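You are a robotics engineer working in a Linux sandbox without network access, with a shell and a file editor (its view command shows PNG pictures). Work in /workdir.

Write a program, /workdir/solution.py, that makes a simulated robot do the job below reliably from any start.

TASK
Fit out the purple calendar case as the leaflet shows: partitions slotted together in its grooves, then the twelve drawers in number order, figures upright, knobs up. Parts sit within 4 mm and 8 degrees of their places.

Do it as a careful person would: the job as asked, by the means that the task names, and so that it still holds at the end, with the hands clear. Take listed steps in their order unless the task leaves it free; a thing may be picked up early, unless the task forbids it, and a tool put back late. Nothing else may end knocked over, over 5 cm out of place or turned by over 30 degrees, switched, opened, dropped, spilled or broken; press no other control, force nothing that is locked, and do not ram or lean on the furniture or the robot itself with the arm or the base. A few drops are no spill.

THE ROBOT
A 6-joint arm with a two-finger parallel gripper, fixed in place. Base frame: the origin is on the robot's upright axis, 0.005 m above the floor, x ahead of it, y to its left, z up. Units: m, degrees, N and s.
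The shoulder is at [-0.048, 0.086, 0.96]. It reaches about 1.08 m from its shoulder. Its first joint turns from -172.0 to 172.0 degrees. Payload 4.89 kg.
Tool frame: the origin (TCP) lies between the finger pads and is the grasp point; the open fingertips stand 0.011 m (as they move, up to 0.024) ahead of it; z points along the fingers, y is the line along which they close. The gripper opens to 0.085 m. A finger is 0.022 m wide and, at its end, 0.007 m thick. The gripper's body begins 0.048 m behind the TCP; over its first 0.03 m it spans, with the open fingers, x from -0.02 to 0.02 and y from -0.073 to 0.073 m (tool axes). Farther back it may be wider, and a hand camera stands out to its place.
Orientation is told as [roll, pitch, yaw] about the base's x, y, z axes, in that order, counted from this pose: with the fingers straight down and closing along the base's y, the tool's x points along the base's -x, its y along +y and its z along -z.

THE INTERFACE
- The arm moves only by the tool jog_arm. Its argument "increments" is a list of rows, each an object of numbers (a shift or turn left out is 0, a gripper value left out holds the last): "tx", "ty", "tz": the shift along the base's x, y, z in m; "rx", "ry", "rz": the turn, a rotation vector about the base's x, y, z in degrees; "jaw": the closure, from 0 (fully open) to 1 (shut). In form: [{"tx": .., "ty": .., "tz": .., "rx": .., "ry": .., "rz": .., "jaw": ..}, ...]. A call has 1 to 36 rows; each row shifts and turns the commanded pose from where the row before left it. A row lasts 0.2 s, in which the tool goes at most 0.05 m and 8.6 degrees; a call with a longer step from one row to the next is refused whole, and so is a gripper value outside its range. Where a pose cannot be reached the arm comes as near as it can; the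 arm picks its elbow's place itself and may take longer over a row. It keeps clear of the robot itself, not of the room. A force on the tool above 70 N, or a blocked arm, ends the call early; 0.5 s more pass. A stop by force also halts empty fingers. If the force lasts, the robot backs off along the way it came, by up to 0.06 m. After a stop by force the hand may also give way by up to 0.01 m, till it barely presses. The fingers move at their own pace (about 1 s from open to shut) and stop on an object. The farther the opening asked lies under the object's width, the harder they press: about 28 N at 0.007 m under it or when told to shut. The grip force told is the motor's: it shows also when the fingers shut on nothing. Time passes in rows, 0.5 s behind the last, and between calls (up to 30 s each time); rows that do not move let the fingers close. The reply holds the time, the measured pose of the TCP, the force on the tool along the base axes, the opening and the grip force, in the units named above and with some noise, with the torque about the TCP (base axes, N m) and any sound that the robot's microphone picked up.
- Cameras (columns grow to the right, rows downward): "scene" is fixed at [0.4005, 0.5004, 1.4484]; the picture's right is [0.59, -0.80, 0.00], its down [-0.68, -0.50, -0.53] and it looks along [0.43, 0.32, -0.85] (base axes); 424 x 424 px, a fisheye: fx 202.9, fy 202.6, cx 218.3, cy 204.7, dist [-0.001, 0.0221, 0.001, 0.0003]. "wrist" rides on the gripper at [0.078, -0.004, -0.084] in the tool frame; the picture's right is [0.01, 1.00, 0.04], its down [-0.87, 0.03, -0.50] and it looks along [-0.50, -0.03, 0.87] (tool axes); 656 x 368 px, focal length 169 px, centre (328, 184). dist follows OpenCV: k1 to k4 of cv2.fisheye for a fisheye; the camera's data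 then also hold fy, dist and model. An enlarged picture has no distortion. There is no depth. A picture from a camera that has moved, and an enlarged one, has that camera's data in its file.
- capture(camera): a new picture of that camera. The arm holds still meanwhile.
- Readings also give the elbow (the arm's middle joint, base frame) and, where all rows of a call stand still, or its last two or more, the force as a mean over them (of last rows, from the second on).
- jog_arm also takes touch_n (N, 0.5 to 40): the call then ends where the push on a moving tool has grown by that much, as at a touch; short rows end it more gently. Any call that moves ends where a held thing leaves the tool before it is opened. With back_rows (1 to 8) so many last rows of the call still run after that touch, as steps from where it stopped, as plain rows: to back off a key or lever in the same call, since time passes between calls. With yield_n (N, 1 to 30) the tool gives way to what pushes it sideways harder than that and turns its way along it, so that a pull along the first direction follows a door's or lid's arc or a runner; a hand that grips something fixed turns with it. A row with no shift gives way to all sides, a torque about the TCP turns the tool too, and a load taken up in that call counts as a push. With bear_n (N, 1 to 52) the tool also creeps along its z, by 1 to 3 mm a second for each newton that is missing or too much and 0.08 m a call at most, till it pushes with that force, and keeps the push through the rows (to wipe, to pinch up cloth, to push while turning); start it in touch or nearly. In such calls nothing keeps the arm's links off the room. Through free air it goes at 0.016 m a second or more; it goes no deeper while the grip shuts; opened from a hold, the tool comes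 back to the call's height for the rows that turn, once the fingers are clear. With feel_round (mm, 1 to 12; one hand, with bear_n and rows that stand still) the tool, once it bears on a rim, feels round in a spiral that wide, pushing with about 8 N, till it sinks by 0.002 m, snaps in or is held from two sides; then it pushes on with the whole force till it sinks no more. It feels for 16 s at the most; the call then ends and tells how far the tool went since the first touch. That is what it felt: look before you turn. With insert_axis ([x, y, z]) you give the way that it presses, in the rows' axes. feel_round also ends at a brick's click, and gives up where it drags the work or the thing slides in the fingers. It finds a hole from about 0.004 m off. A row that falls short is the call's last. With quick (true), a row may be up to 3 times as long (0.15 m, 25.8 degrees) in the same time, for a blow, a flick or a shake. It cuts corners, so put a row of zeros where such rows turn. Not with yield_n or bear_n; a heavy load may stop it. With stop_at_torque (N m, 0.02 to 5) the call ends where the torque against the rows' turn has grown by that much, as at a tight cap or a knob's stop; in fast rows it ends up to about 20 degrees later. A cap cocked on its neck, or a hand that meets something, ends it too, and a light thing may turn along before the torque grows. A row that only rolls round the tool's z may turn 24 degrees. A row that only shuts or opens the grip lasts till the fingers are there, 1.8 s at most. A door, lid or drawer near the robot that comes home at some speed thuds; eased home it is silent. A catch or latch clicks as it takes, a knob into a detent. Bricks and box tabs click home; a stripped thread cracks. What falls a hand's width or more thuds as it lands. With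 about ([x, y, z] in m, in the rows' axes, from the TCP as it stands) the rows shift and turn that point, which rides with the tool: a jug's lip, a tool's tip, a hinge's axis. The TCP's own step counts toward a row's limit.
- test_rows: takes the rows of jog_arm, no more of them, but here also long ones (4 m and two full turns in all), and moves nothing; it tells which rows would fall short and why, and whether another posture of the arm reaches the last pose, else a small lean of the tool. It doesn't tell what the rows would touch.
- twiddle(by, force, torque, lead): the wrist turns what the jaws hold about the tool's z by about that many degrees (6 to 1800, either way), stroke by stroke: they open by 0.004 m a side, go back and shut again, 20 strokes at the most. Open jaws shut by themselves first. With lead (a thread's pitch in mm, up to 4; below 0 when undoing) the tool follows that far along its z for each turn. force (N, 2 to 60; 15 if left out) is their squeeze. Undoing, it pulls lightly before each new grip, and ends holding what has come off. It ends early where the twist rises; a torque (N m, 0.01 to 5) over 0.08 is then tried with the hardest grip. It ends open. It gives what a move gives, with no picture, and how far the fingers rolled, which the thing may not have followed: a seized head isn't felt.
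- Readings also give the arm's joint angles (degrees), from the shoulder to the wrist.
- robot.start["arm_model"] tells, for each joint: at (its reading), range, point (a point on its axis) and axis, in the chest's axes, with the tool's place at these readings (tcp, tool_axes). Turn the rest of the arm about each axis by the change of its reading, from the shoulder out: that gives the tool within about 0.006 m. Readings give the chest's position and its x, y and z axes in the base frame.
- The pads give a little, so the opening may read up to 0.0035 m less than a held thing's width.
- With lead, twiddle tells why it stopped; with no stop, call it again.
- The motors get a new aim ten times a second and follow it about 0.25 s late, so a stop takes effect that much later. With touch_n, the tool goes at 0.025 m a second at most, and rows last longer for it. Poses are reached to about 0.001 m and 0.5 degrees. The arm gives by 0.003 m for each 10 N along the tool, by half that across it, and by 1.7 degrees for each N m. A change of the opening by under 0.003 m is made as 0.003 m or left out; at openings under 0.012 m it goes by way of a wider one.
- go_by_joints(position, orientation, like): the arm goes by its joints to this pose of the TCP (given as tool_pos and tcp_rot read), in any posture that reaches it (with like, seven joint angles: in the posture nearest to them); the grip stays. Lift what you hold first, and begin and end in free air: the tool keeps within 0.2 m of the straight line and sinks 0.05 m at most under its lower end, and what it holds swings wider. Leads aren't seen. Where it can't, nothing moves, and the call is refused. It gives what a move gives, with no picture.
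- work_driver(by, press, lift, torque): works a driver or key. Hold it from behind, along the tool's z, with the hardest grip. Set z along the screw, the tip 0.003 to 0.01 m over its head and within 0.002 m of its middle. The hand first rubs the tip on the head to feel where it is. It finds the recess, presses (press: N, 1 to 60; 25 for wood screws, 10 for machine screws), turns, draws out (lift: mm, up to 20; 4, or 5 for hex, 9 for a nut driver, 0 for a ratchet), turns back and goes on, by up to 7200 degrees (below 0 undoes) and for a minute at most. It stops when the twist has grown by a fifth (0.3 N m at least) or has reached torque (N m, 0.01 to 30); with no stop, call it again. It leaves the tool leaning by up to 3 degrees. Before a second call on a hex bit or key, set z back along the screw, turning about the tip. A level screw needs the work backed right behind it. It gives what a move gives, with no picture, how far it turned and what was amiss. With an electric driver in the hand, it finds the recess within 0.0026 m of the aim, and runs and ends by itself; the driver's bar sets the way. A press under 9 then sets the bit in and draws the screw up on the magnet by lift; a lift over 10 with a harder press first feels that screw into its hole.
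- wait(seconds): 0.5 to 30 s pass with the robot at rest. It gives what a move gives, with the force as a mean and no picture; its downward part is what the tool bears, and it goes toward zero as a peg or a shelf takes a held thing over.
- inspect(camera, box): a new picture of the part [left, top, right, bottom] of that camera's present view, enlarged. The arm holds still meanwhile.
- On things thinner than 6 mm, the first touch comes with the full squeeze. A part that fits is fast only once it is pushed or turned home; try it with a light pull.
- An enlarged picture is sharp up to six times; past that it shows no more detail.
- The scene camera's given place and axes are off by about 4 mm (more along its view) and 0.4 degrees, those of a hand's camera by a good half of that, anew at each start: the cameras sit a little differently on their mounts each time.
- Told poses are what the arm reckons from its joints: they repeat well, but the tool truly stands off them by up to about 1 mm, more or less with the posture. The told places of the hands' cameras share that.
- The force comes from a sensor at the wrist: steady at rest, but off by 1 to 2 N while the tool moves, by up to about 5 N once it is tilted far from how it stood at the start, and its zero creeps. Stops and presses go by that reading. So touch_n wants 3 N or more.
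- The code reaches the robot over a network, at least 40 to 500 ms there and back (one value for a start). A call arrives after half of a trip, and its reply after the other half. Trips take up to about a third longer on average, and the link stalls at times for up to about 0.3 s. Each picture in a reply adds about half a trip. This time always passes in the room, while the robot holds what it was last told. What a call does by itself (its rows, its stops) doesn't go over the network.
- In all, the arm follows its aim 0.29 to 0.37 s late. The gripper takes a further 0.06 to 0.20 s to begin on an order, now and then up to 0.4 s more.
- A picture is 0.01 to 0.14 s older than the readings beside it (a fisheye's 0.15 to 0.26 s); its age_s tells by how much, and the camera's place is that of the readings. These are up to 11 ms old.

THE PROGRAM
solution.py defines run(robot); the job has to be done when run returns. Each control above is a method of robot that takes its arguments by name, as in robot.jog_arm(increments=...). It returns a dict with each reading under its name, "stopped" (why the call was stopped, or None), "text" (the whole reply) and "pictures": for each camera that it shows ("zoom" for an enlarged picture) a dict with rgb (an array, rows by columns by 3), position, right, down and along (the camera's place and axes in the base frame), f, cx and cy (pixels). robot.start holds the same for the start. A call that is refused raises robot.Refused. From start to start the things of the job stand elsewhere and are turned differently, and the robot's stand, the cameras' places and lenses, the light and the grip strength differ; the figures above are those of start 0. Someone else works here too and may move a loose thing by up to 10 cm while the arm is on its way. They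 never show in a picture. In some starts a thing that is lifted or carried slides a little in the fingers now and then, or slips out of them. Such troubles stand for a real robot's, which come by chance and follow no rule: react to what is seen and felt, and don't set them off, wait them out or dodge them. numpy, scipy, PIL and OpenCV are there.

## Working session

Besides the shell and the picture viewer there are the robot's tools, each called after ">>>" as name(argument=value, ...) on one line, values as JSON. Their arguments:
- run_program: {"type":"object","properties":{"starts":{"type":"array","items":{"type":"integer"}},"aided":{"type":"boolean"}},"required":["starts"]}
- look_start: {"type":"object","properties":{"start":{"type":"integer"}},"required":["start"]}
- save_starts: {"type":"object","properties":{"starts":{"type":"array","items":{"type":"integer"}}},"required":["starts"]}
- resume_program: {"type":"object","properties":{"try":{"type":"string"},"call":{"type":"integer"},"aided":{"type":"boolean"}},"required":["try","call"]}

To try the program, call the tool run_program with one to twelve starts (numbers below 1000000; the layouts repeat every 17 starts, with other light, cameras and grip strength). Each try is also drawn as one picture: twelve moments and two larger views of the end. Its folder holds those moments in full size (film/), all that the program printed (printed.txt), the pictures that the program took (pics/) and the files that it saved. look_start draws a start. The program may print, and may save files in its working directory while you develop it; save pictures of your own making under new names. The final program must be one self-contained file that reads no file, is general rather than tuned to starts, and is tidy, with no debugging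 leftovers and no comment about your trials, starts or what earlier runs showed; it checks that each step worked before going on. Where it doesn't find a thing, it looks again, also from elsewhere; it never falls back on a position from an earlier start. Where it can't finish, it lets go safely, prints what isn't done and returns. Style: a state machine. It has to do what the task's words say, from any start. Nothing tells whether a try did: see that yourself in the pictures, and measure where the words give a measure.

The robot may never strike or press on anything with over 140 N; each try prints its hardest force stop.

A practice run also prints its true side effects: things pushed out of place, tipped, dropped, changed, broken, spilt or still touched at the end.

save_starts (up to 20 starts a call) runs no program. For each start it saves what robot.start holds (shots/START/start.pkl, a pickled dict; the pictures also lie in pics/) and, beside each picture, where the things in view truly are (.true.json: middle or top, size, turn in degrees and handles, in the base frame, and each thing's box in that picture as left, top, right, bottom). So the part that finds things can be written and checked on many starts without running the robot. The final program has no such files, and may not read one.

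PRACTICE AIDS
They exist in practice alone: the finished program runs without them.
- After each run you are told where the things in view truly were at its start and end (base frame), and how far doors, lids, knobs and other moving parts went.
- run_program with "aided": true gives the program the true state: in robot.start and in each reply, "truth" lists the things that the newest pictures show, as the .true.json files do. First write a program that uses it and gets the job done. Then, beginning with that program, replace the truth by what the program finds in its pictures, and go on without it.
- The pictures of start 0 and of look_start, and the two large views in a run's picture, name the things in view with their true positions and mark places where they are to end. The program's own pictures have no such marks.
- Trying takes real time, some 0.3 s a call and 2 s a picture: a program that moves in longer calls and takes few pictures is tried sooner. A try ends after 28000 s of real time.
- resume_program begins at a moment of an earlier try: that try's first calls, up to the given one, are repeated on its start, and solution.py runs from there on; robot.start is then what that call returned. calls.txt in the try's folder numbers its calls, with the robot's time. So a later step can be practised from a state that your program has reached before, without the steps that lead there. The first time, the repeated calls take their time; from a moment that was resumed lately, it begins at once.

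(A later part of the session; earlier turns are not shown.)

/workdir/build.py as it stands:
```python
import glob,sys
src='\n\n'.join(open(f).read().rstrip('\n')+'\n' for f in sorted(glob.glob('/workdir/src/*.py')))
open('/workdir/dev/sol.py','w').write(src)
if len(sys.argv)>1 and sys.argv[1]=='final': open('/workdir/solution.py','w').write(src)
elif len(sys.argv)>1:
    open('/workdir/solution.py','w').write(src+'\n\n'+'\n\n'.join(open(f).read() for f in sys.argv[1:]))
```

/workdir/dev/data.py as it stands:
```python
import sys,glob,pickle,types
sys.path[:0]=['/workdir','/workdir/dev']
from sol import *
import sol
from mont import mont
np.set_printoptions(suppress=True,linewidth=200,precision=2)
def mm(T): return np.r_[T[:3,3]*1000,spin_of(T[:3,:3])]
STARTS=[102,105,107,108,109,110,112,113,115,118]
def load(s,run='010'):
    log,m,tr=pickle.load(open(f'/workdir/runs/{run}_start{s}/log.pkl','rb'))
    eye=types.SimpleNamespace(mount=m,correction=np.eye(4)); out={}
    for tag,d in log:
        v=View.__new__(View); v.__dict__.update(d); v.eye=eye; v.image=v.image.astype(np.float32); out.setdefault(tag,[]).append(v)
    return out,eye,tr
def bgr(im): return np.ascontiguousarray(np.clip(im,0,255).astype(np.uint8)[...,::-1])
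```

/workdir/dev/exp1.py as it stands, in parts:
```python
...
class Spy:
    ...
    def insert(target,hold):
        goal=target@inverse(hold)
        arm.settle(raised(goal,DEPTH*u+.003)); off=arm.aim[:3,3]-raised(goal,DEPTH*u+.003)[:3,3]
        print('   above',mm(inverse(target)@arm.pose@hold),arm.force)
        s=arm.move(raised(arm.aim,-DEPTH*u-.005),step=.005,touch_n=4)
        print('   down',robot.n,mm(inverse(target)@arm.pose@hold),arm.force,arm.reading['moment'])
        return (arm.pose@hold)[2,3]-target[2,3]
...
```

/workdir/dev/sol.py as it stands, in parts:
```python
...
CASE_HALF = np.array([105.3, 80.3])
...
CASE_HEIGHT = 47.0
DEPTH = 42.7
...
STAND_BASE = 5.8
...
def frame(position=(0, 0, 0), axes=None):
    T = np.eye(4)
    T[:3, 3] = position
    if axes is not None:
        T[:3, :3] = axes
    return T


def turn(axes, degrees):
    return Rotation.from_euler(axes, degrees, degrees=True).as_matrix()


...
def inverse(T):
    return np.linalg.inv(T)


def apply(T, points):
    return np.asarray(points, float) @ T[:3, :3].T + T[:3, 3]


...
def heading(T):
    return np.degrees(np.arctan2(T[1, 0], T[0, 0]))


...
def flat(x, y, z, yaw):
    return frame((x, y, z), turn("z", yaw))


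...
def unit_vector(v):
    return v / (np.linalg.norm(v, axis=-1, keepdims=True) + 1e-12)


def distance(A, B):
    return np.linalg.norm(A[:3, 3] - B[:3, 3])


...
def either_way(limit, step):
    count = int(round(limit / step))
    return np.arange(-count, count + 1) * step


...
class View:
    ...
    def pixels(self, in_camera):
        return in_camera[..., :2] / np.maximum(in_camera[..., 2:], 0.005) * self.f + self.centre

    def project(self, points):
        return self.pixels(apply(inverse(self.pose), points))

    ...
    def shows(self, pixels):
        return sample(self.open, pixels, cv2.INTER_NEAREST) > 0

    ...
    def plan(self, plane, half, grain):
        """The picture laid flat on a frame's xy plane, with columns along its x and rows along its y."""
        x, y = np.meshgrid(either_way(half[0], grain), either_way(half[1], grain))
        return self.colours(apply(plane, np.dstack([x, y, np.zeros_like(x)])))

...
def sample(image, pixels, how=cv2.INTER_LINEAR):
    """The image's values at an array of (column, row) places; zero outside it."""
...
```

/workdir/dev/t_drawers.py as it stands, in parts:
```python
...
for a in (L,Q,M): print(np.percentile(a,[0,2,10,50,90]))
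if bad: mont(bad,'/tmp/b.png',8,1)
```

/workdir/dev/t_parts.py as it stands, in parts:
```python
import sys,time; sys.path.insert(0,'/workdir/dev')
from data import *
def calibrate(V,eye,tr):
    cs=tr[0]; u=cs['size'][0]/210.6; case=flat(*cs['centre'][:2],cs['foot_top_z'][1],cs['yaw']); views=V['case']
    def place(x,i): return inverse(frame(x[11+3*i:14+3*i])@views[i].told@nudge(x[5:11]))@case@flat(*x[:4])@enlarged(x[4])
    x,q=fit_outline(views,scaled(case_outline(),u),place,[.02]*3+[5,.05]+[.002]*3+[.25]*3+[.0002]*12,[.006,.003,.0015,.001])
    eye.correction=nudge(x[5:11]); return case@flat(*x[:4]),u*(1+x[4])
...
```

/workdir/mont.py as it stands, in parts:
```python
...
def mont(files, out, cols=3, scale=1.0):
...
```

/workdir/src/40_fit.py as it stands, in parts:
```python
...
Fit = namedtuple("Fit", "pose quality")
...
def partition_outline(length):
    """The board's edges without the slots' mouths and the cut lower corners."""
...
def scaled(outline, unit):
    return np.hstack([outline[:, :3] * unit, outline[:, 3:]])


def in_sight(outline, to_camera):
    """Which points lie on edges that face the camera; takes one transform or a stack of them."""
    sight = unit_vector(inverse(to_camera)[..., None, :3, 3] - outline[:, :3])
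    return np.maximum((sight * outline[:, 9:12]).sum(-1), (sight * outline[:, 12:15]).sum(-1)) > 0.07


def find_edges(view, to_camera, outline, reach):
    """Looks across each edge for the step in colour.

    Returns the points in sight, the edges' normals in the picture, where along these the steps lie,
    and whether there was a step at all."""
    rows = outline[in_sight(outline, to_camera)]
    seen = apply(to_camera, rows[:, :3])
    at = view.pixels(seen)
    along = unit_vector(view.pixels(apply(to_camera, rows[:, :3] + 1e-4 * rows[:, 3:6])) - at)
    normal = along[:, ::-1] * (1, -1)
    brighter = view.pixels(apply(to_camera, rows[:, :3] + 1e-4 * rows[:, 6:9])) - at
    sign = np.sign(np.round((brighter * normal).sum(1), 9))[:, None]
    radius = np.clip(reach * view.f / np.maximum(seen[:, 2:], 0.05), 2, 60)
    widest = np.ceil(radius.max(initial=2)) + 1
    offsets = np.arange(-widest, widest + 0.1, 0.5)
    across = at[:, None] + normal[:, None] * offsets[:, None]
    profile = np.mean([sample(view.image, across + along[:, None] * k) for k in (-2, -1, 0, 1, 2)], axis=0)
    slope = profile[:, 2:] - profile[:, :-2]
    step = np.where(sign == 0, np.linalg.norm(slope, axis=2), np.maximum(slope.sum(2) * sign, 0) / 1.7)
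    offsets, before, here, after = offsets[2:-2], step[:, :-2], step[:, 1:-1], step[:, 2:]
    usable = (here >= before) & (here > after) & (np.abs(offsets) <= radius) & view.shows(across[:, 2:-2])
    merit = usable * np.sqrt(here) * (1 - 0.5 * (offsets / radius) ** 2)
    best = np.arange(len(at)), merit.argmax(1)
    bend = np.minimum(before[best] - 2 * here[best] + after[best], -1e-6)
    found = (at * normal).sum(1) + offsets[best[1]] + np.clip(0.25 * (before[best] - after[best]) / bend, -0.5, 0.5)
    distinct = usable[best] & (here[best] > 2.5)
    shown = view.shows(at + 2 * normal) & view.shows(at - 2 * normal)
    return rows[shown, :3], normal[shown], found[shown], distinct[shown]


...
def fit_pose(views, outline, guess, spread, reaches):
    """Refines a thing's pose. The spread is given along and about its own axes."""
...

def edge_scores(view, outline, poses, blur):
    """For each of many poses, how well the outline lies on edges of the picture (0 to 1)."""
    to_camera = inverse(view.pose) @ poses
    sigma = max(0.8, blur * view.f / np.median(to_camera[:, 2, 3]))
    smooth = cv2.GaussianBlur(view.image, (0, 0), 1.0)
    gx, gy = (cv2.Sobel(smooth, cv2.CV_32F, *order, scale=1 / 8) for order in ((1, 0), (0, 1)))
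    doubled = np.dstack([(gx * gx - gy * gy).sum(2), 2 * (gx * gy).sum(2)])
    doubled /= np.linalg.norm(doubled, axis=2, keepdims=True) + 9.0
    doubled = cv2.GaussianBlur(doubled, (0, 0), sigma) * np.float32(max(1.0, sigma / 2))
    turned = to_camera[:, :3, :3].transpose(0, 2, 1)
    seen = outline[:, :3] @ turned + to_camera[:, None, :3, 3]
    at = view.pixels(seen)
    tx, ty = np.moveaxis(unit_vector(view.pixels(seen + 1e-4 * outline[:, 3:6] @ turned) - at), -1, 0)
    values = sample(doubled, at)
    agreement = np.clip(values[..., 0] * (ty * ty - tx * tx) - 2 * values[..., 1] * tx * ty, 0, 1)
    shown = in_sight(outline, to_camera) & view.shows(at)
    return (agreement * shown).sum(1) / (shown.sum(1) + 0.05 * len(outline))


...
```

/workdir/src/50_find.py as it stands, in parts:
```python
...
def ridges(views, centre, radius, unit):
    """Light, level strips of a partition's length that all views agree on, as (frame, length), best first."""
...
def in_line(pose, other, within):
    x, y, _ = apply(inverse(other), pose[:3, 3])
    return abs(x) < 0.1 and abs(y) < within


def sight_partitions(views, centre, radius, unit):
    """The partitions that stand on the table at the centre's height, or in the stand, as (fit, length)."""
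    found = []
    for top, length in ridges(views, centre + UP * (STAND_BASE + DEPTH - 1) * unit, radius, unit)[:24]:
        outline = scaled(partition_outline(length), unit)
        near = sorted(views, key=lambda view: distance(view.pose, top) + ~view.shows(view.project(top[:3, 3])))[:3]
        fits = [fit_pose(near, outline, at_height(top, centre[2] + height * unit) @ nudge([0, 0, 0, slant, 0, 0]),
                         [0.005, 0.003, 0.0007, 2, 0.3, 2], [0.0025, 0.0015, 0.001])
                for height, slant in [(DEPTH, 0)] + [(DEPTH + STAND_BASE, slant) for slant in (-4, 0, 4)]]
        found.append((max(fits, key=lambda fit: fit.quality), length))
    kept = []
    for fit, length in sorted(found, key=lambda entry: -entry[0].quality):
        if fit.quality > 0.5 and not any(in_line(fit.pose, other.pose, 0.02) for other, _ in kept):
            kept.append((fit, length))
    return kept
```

```bash
cd /workdir && python3 - <<'E'
p='src/40_fit.py'; s=open(p).read()
a=s.index('def in_sight'); b=s.index('    widest = ')
s=s[:a]+'''def traced(view, to_camera, outline):
    """An outline in the picture, for one transform to the camera or a stack of them.

    Returns its pixels, their normals, the sign of the step along these, and which points are in sight."""
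    axes, origin = np.swapaxes(to_camera[..., :3, :3], -1, -2), to_camera[..., None, :3, 3]
    at, ahead, brighter = (view.pixels((outline[:, :3] + 1e-4 * d) @ axes + origin)
                           for d in (0, outline[:, 3:6], outline[:, 6:9]))
    normal = unit_vector(ahead - at)[..., ::-1] * (1, -1)
    sign = np.sign(np.round(((brighter - at) * normal).sum(-1), 9))
    sight = unit_vector(inverse(to_camera)[..., None, :3, 3] - outline[:, :3])
    facing = np.maximum((sight * outline[:, 9:12]).sum(-1), (sight * outline[:, 12:15]).sum(-1)) > 0.07
    return at, normal, sign, facing & view.shows(at + 2 * normal) & view.shows(at - 2 * normal)


def step_size(change, sign):
    return np.where(sign == 0, np.linalg.norm(change, axis=-1), np.maximum(change.sum(-1) * sign, 0) / 1.7)


def contrast(views, outline, poses, width=1.0):
    """For each of many poses, how sharply the pictures change across the outline (0 to 1)."""
    total, count = 0, 0.05 * len(outline)
    for view in views:
        at, normal, sign, shown = traced(view, inverse(view.pose) @ poses, outline)
        one, other = (sample(view.image, at + side * width * normal) + 12 for side in (1, -1))
        step = step_size(np.log(one / other), sign)
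        total, count = total + (shown * step / (step + 0.15)).sum(-1), count + shown.sum(-1)
    return total / count


def best_pose(views, outline, guess, width=1.0, **ranges):
    """The pose of best contrast among all that lie off the guess by the given shifts and turns."""
    axes = [ranges.get(name, [0.0]) for name in ("x", "y", "z", "rx", "ry", "rz")]
    x = np.stack(np.meshgrid(*axes), -1).reshape(-1, 6)
    steps = np.tile(np.eye(4), (len(x), 1, 1))
    steps[:, :3, 3], steps[:, :3, :3] = x[:, :3], Rotation.from_rotvec(x[:, 3:], degrees=True).as_matrix()
    scores = [contrast(views, outline, guess @ some, width) for some in np.array_split(steps, len(x) // 2000 + 1)]
    return guess @ steps[np.concatenate(scores).argmax()]


def find_edges(view, to_camera, outline, reach):
    """Looks across each edge for the step in colour.

    Returns the points in sight, the edges' normals in the picture, where along these the steps lie,
    and whether there was a step at all."""
    at, normal, sign, shown = traced(view, to_camera, outline)
    points, at, normal, sign = outline[shown, :3], at[shown], normal[shown], sign[shown, None]
    along = normal[:, ::-1] * (1, -1)
    radius = np.clip(reach * view.f / np.maximum(apply(to_camera, points)[:, 2:], 0.05), 2, 60)
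'''+s[b:]
s=s.replace('''    slope = profile[:, 2:] - profile[:, :-2]
    step = np.where(sign == 0, np.linalg.norm(slope, axis=2), np.maximum(slope.sum(2) * sign, 0) / 1.7)
''','''    step = step_size(profile[:, 2:] - profile[:, :-2], sign)
''')
s=s.replace('''    distinct = usable[best] & (here[best] > 2.5)
    shown = view.shows(at + 2 * normal) & view.shows(at - 2 * normal)
    return rows[shown, :3], normal[shown], found[shown], distinct[shown]
''','''    return points, normal, found, usable[best] & (here[best] > 2.5)
''')
s=s[:s.index('def edge_scores')].rstrip()+'\n'
open(p,'w').write(s)
p='src/50_find.py'; s=open(p).read()
s=s[:s.index('def sight_partitions')]+'''def fit_partition(views, guess, length, unit, heights):
    """Refines a standing partition's pose; its top lies at one of the given heights."""
    outline = scaled(partition_outline(length), unit)
    level = flat(*guess[:3, 3], heading(guess))
    pose = best_pose(views, outline, level, y=either_way(0.003, 0.00075), z=np.subtract(heights, guess[2, 3]),
                     rx=either_way(6, 1.5), rz=either_way(1.2, 0.6))
    pose = best_pose(views, outline, pose, x=either_way(0.016, 0.001))
    pose = fit_pose(views, outline, pose, [0.003, 0.003, 0.001, 2, 0.3, 2], [0.001, 0.0007]).pose
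    ends = (outline[np.abs(outline[:, 3]) > 0.5], *(outline[outline[:, 0] * side > (length / 2 - 1) * unit] for side in (1, -1)))
    return Fit(pose, min(contrast(views, part, pose) for part in ends))


def sight_partitions(views, centre, radius, unit):
    """The partitions that stand on the table at the centre's height, or in the stand, as (fit, length)."""
    found, heights = [], centre[2] + np.array([DEPTH, DEPTH + STAND_BASE]) * unit
    for top, length in ridges(views, np.r_[centre[:2], heights[1] - unit], radius, unit)[:24]:
        near = sorted(views, key=lambda view: distance(view.pose, top) + ~view.shows(view.project(top[:3, 3])))[:3]
        found.append((fit_partition(near, top, length, unit, heights), length))
    kept = []
    for fit, length in sorted(found, key=lambda entry: -entry[0].quality):
        if fit.quality > 0.2 and not any(in_line(fit.pose, other.pose, 0.02) for other, _ in kept):
            kept.append((fit, length))
    return kept
'''
open(p,'w').write(s)
E
python3 build.py; python3 dev/t_parts.py
```

```text
102 0.55(-1,0,2,1) 0.49(-1,1,2,0) 0.66(-1,1,2,0) 0.68(-0,1,2,0) 0.67(-0,0,-0,0) [np.float64(0.39), np.float64(0.35), np.float64(0.33), np.float64(0.3), np.float64(0.26)] 5s
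102 0.66(-0,1,-1,0) 0.52(-0,-2,-1,6) 0.73(-0,0,-0,0) 0.71(-0,-0,-1,0) 0.69(-1,-1,-1,0) [] 2s
105 0.70(-0,-0,1,0) 0.63(-1,0,1,0) 0.72(-0,-0,1,0) 0.72(-0,0,1,0) 0.67(-0,0,1,0) [np.float64(0.46), np.float64(0.42), np.float64(0.35), np.float64(0.35), np.float64(0.32), np.float64(0.32), np.float64(0.23)] 5s
105 0.71(-0,-0,1,0) 0.68(-0,0,1,0) 0.73(0,-0,1,0) 0.71(0,-0,1,0) 0.67(-0,-0,1,0) [] 2s
107 0.57(1,0,-0,0) 0.69(-0,1,-0,0) MISS MISS 0.76(-0,-1,0,0) [np.float64(0.41), np.float64(0.41), np.float64(0.39), np.float64(0.39), np.float64(0.34), np.float64(0.31), np.float64(0.3), np.float64(0.26), np.float64(0.22), np.float64(0.21)] 5s
107 0.71(1,-0,0,0) 0.62(-0,0,0,0) 0.76(0,0,0,0) 0.76(0,0,0,0) 0.74(-0,-0,0,0) [] 3s
108 0.67(-0,0,-0,0) 0.51(-1,2,-0,5) 0.64(-0,1,0,0) 0.71(-1,0,0,0) 0.64(0,-0,0,0) [np.float64(0.39), np.float64(0.36), np.float64(0.29), np.float64(0.29), np.float64(0.29), np.float64(0.23), np.float64(0.22), np.float64(0.2), np.float64(0.2)] 5s
108 0.67(-0,-0,-0,0) 0.70(-1,-0,-0,0) 0.60(-0,0,-0,0) 0.64(-1,-0,-0,0) 0.63(-0,-0,-0,0) [] 3s
109 0.56(0,0,1,0) 0.61(0,1,1,-0) MISS MISS 0.62(-0,1,1,0) [np.float64(0.37), np.float64(0.32), np.float64(0.27), np.float64(0.26), np.float64(0.25), np.float64(0.22)] 5s
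109 0.65(0,0,0,0) 0.60(0,1,0,-0) 0.70(-0,-0,0,0) 0.71(-0,0,0,0) 0.64(-0,-0,0,0) [np.float64(0.22)] 3s
110 0.66(-2,-1,2,0) 0.65(-1,-1,1,1) 0.75(-1,-0,2,0) 0.69(-2,-0,2,0) 0.71(-1,-1,2,0) [np.float64(0.37), np.float64(0.35), np.float64(0.28)] 5s
110 0.68(-2,-1,1,0) 0.65(-1,-1,1,0) 0.79(-1,-0,1,0) 0.77(-2,-0,1,0) 0.75(-1,-1,1,0) [] 2s
112 0.47(-2,0,1,1) 0.58(-1,0,0,0) MISS MISS MISS [np.float64(0.34), np.float64(0.31), np.float64(0.3), np.float64(0.26), np.float64(0.24), np.float64(0.21), np.float64(0.21)] 5s
112 0.59(-1,-1,0,0) 0.56(-0,-1,-0,0) 0.70(0,-1,0,1) 0.63(-1,-2,0,5) 0.66(-0,-0,-0,0) [] 2s
113 0.63(0,-2,-1,0) 0.55(1,-2,-1,0) 0.69(0,-1,-1,0) 0.67(-0,-1,1,0) 0.61(-0,-1,1,0) [np.float64(0.38), np.float64(0.31), np.float64(0.29)] 5s
113 0.72(1,-2,1,0) 0.58(1,-2,1,-0) 0.76(0,-1,0,0) 0.76(-0,-1,1,0) 0.74(0,-1,0,0) [np.float64(0.21)] 2s
115 0.69(0,0,1,0) 0.65(1,0,0,0) 0.65(-0,1,1,0) 0.73(0,0,1,0) 0.71(0,1,1,0) [np.float64(0.32), np.float64(0.28), np.float64(0.21)] 5s
115 0.69(0,-0,1,0) 0.65(0,0,1,0) 0.73(0,0,1,0) 0.71(-0,-0,1,0) 0.73(0,-0,0,0) [] 2s
118 0.71(0,1,1,1) 0.64(0,0,0,0) 0.75(-0,0,0,0) 0.73(0,1,0,0) 0.70(-0,1,0,0) [np.float64(0.38), np.float64(0.36), np.float64(0.28), np.float64(0.26), np.float64(0.22)] 5s
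118 0.73(1,1,0,0) 0.67(0,0,0,0) 0.76(-0,-0,0,0) 0.76(0,1,0,0) 0.78(-0,0,0,0) [np.float64(0.35), np.float64(0.23)] 3s
```

```bash
cd /workdir && cat > /tmp/v.py <<'E'
import sys,time; sys.path.insert(0,'/workdir/dev')
from t_parts import *
def lettering(view,case,unit):
    wall = case @ frame(np.array([0, -CASE_HALF[1], -CASE_HEIGHT / 2]) * unit, turn("x", 90))
    colours, shown = view.plan(wall, (100 * unit, 23 * unit), unit)
    return colours,shown
ims=[]
for s in STARTS:
    V,eye,tr=load(s); case,u=calibrate(V,eye,tr)
    for flip in (0,180):
        C=case@flat(0,0,0,flip)
        def sc(v):
            col,sh=lettering(v,C,u); d=v.pose[:3,3]-apply(C,[0,-.08,-.02]); return (sh.mean()>.8)*-(d@C[:3,1])/(d@d)*v.f
        v=max(V['case']+V['survey']+V['rack'],key=sc); im=bgr(lettering(v,C,u)[0][::-1]); cv2.putText(im,'%d %d %d'%(s,flip,sc(v)),(0,8),0,.3,(0,255,0)); ims.append(im)
mont(ims,'/tmp/b.png',4,1.7)
E
python3 /tmp/v.py
```

```text
(no output)
```

View /tmp/b.png

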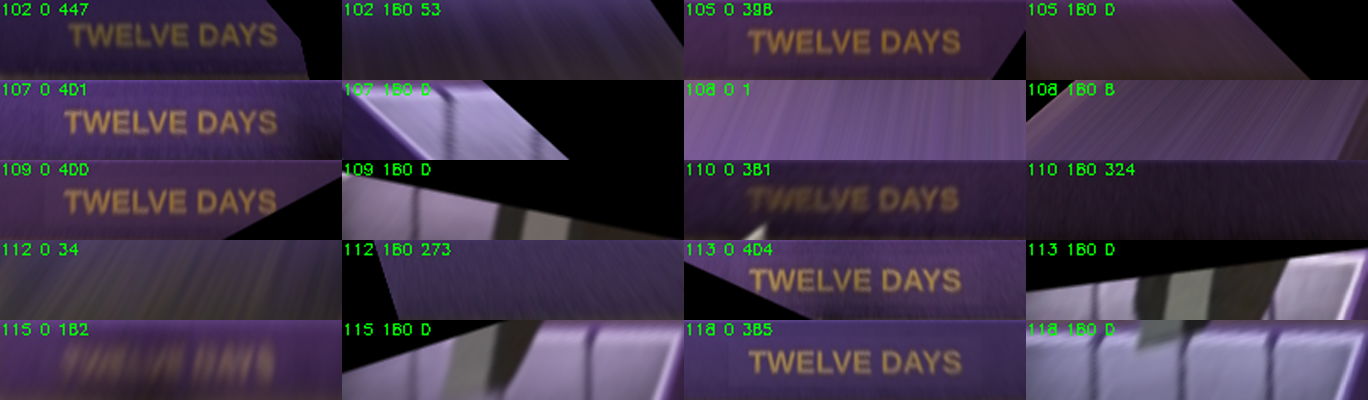

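```bash
cd /workdir && for s in 4 12; do awk '/^drawer 1 /{exit} {print}' runs/009_start$s/printed.txt | grep -v -e '^   case' -e above -e '^   gap' | cut -c1-170 | tr -s ' '; done
```

```text
calib 0.9983922829581994 [ 749.53 145.82 792.71 -0. -0. -174.74] 205.87592772658076 [ 1.53 4.3 2.25 0.19 -0.22 -0.25] [0.206, 0.157, 0.046]
part 1 0.9493243243243243 [-0.6 0.78 0.65 -0.03 0.11 0.24]
 grasp 0 -0.016 180 0
 hand 22 1.0 [-0.02 -0.28 1.02 0. -0.8 -0.18] 0.0029 [-0.73 -1.16 0.03] 0
 hand 24 0.97 [-0.01 -0.28 0.88 0. -0.73 -0.32] 0.0029 [-0.96 -0.42 -0.3 ] 0
 hand 26 0.94 [-0.01 -0.39 0.91 0. -0.64 -0.05] 0.0029 [-0.67 0.07 -0.54] 0
 [call 33 stopped: stopped in row 13: the force on the tool changed by as much as was asked; the commanded pose now lies on the row's line, as far along as the tool got
 down 33 [-0.24 -0.45 -1.13 -0.1 1.38 -0.06] [0.2 0.1 0.3] [-0.01, 0.05, 0.02]
 true [ 0.67 -0.38 -1.12] 0
part 2 0.9565217391304348 [-0.62 0.9 0.8 -0.05 0.13 0.21]
 grasp 0 -0.016 180 0
 hand 47 0.91 [-0.02 -0.26 1.22 0. -0.97 -0.12] 0.0029 [-0.72 -0.8 -0.09] 0
 hand 49 1.0 [-0.02 -0.35 1.2 0. -0.99 -0.16] 0.0029 [-0.72 -0.63 -0.03] 0
 hand 51 0.91 [-0.01 -0.47 0.92 0. -0.62 0.04] 0.0029 [-0.92 -0.09 -0.06] 0
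 [call 55 stopped: stopped in row 13: the force on the tool changed by as much as was asked; the commanded pose now lies on the row's line, as far along as the tool got
 down 55 [ 0.53 0.48 -0.56 0.12 -0.03 0.05] [-0.2 -0.2 0.5] [0.02, -0.01, 0.01]
 true [ 0.99 0.22 -0.83] 0
part 3 0.950381679389313 [ 0.63 -1.01 0.99 0.07 -0.16 0.19]
 grasp 0 0 180 180
 hand 72 1.0 [-0.38 -0.22 2.78 0. -1.99 -0.17] 0.0029 [-0.84 -0.63 -0.05] 0
 hand 74 1.0 [-0.41 -0.1 1.72 0. -1.03 -0.22] 0.0029 [-0.37 -0.52 -0.71] 0
 hand 76 1.0 [-0.35 0.02 0.31 0. 0.07 -0.2 ] 0.0029 [ 0.2 -0.68 -0.92] 0
 down 83 [ 0.22 -0.15 -0.65 0.04 -0.31 -0.01] [-0.9 0.2 3.8] [-0.18, -0.03, -0.03]
 true [ 0.66 -0.06 -0.6 ] 0
part 4 0.950381679389313 [ 0.63 -0.19 1.02 0.07 -0.13 0.06]
 grasp 0 0 180 180
 hand 97 1.0 [-0.36 -0.04 2.71 0. -2. -0.28] 0.0029 [-0.68 -0.76 0.05] 0
 hand 99 0.97 [-0.51 0.03 2.39 0. -1.78 -0.34] 0.0029 [-0.44 -0.76 -0.28] 0
 hand 101 0.91 [-0.42 0.05 0.95 0. -0.36 -0.22] 0.0029 [-0.7 -0.62 -0.75] 0
 [call 108 stopped: stopped in row 13: the force on the tool changed by as much as was asked; the commanded pose now lies on the row's line, as far along as the tool go
 down 108 [ 0.2 -0.07 -0.54 0.14 0.03 -0.25] [-0.1 0.3 1. ] [-0.01, 0.01, 0.02]
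 true [ 0.1 0.7 -0.6] 0
part 5 0.950381679389313 [ 0.57 -0.23 1.17 0.05 -0.16 0.08]
 grasp 0 0 180 180
 hand 125 1.0 [-0.5 -0.06 2.89 0. -2.14 -0.29] 0.0029 [-0.08 -0.74 -0.05] 0
 [call 126 stopped: stopped in row 6: the held thing left the tool; the commanded pose is now the measured one [0.0, -0.1, -0.2] [0.01, 0.02, -0.02] 0.0 ]
 hand 127 0.97 [-0.26 -0.43 -0.88 -0. 0.71 -0.18] 0.0 [ -0.63 -0.59 -29.2 ] 1
 hand 129 0.0 [ 0.42 -0.28 0.01 0. -0.03 0.02] 0.0 [ 11.95 218.25 -57.37] 0
LOST {'name': 'short partition', 'centre': [0.713, 0.359, 0.773], 'size': [0.148, 0.003, 0.042], 'yaw': 87.0, 'tilt': 0, 'foot_top_z': [0.752, 0.793]}
calib 0.9965928449744463 [ 695.36 102.96 791.91 -0. -0. -103.89] 220.15807854183643 [-1.84 1.69 0.52 -0.06 0.02 -0.14] [0.22, 0.168, 0.049]
part 1 0.9608695652173913 [-0.5 -0.3 0.33 -0.06 -0.03 -0.01]
 grasp 0 -0.016 180 0
 hand 18 1.0 [-0. 0.05 0.74 0. -0.31 0.08] 0.0031 [ 0.83 -0.26 -0.14] 0
 hand 20 1.0 [-0. 0.02 0.51 0. -0.23 0.11] 0.0031 [ 0.24 -0.06 -0.38] 0
 hand 22 1.0 [-0. 0.03 -0.65 -0. 0.37 0.13] 0.0031 [ 0.21 -0.6 -0.47] 0
 down 29 [-0.25 0.24 -0.89 -0.2 -0.12 0.08] [-0.5 0.4 2.3] [0.02, -0.02, 0.01]
 true [-0.39 0.25 -0.81] 0
part 2 0.9652173913043478 [-0. -0.03 0.15 -0.06 -0. -0. ]
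 grasp 0 -0.016 180 0
 hand 46 1.0 [-0.02 -0.02 1.15 0. -0.89 0.11] 0.0031 [0.31 0.37 0.12] 0
 hand 48 1.0 [-0.01 -0.02 0.82 0. -0.52 0.13] 0.0031 [ 0.64 0.06 -0.05] 0
 hand 50 1.0 [-0. 0. 0.18 0. -0.73 0.12] 0.0031 [ 0.67 -0.14 -0.16] 0
 down 56 [-0.39 0.46 -0.88 -0.09 0.07 0.17] [-0.4 0.5 1.9] [-0.07, -0.04, -0.03]
 true [-0.8 0.87 -0.75] 0
part 3 0.9580152671755725 [ 0.33 0.26 0.42 -0.02 -0.01 0.49]
 grasp 0 0 0 0
 hand 69 1.0 [-0.02 0.02 1.44 -0. 1.17 0.09] 0.0031 [-0.35 0.34 0.01] 0
 hand 71 1.0 [-0.03 0.05 0.99 -0. 0.66 0.13] 0.0031 [-0.25 0.54 -0.49] 0
 hand 73 1.0 [-0.09 0.08 0.9 -0. 0.58 0.14] 0.0031 [ 0.04 0.27 -0.22] 0
 [call 80 stopped: stopped in row 13: the force on the tool changed by as much as was asked; the commanded pose now lies on the row's line, as far along as the tool got
 down 80 [ 0.28 -0.25 -0.32 -0.03 -0.11 -0.1 ] [-0.8 0. 1. ] [0.03, -0.05, 0.02]
 true [ 0.89 -0.46 -0.84] 0
part 4 0.950381679389313 [-0.08 0.45 0.23 0.02 0.02 0.01]
 grasp 0 0 180 180
 hand 97 1.0 [-0.08 -0.09 1.4 0. -1.26 0.1 ] 0.0031 [0.33 0.62 0.23] 0
 hand 99 1.0 [-0.08 -0.12 0.91 0. -0.65 0.16] 0.0031 [-0.05 0.3 -0.05] 0
 hand 101 1.0 [-0.11 -0.11 -1.01 -0. 0.93 0.12] 0.0031 [ 0.33 0.53 -5.07] 0
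 [call 105 stopped: stopped in row 12: the force on the tool changed by as much as was asked; the commanded pose now lies on the row's line, as far along as the tool go
 down 105 [-0.35 -0.25 3.91 -0.18 0.02 -0.2 ] [0. 0.3 0.8] [-0.02, 0.01, 0.02]
 [call 106 stopped: stopped in row 5: the force on the tool changed by as much as was asked; the commanded pose now lies on the row's line, as far along as the tool got
 again [-0.37 -0.25 3.91 -0.18 0.12 -0.2 ] [-0.4 0.1 1.6] [0.0, -0.02, 0.01]
 true [-0.32 -0.12 -0.47] 0
part 5 0.925 [ 0.15 0.2 0.36 0.01 -0.02 0.07]
 grasp 0 0 180 180
 hand 118 1.0 [-0.52 -0.08 1.23 0. -0.94 0.11] 0.0031 [ 0.7 0.31 -0.11] 0
 hand 120 1.0 [-0.52 -0.07 0.62 0. -0.34 0.13] 0.0031 [ 0.42 -0.18 -0.25] 0
 hand 122 1.0 [-0.49 -0.08 0.78 0. -0.39 0.15] 0.0031 [ 0.97 0.05 -0.66] 0
 down 126 [-0.12 0.06 -1.01 0.32 -0.29 -0.09] [0.4 0. 2.5] [0.04, 0.16, 0.01]
 true [-1.04 0.31 -0.51] 0
```

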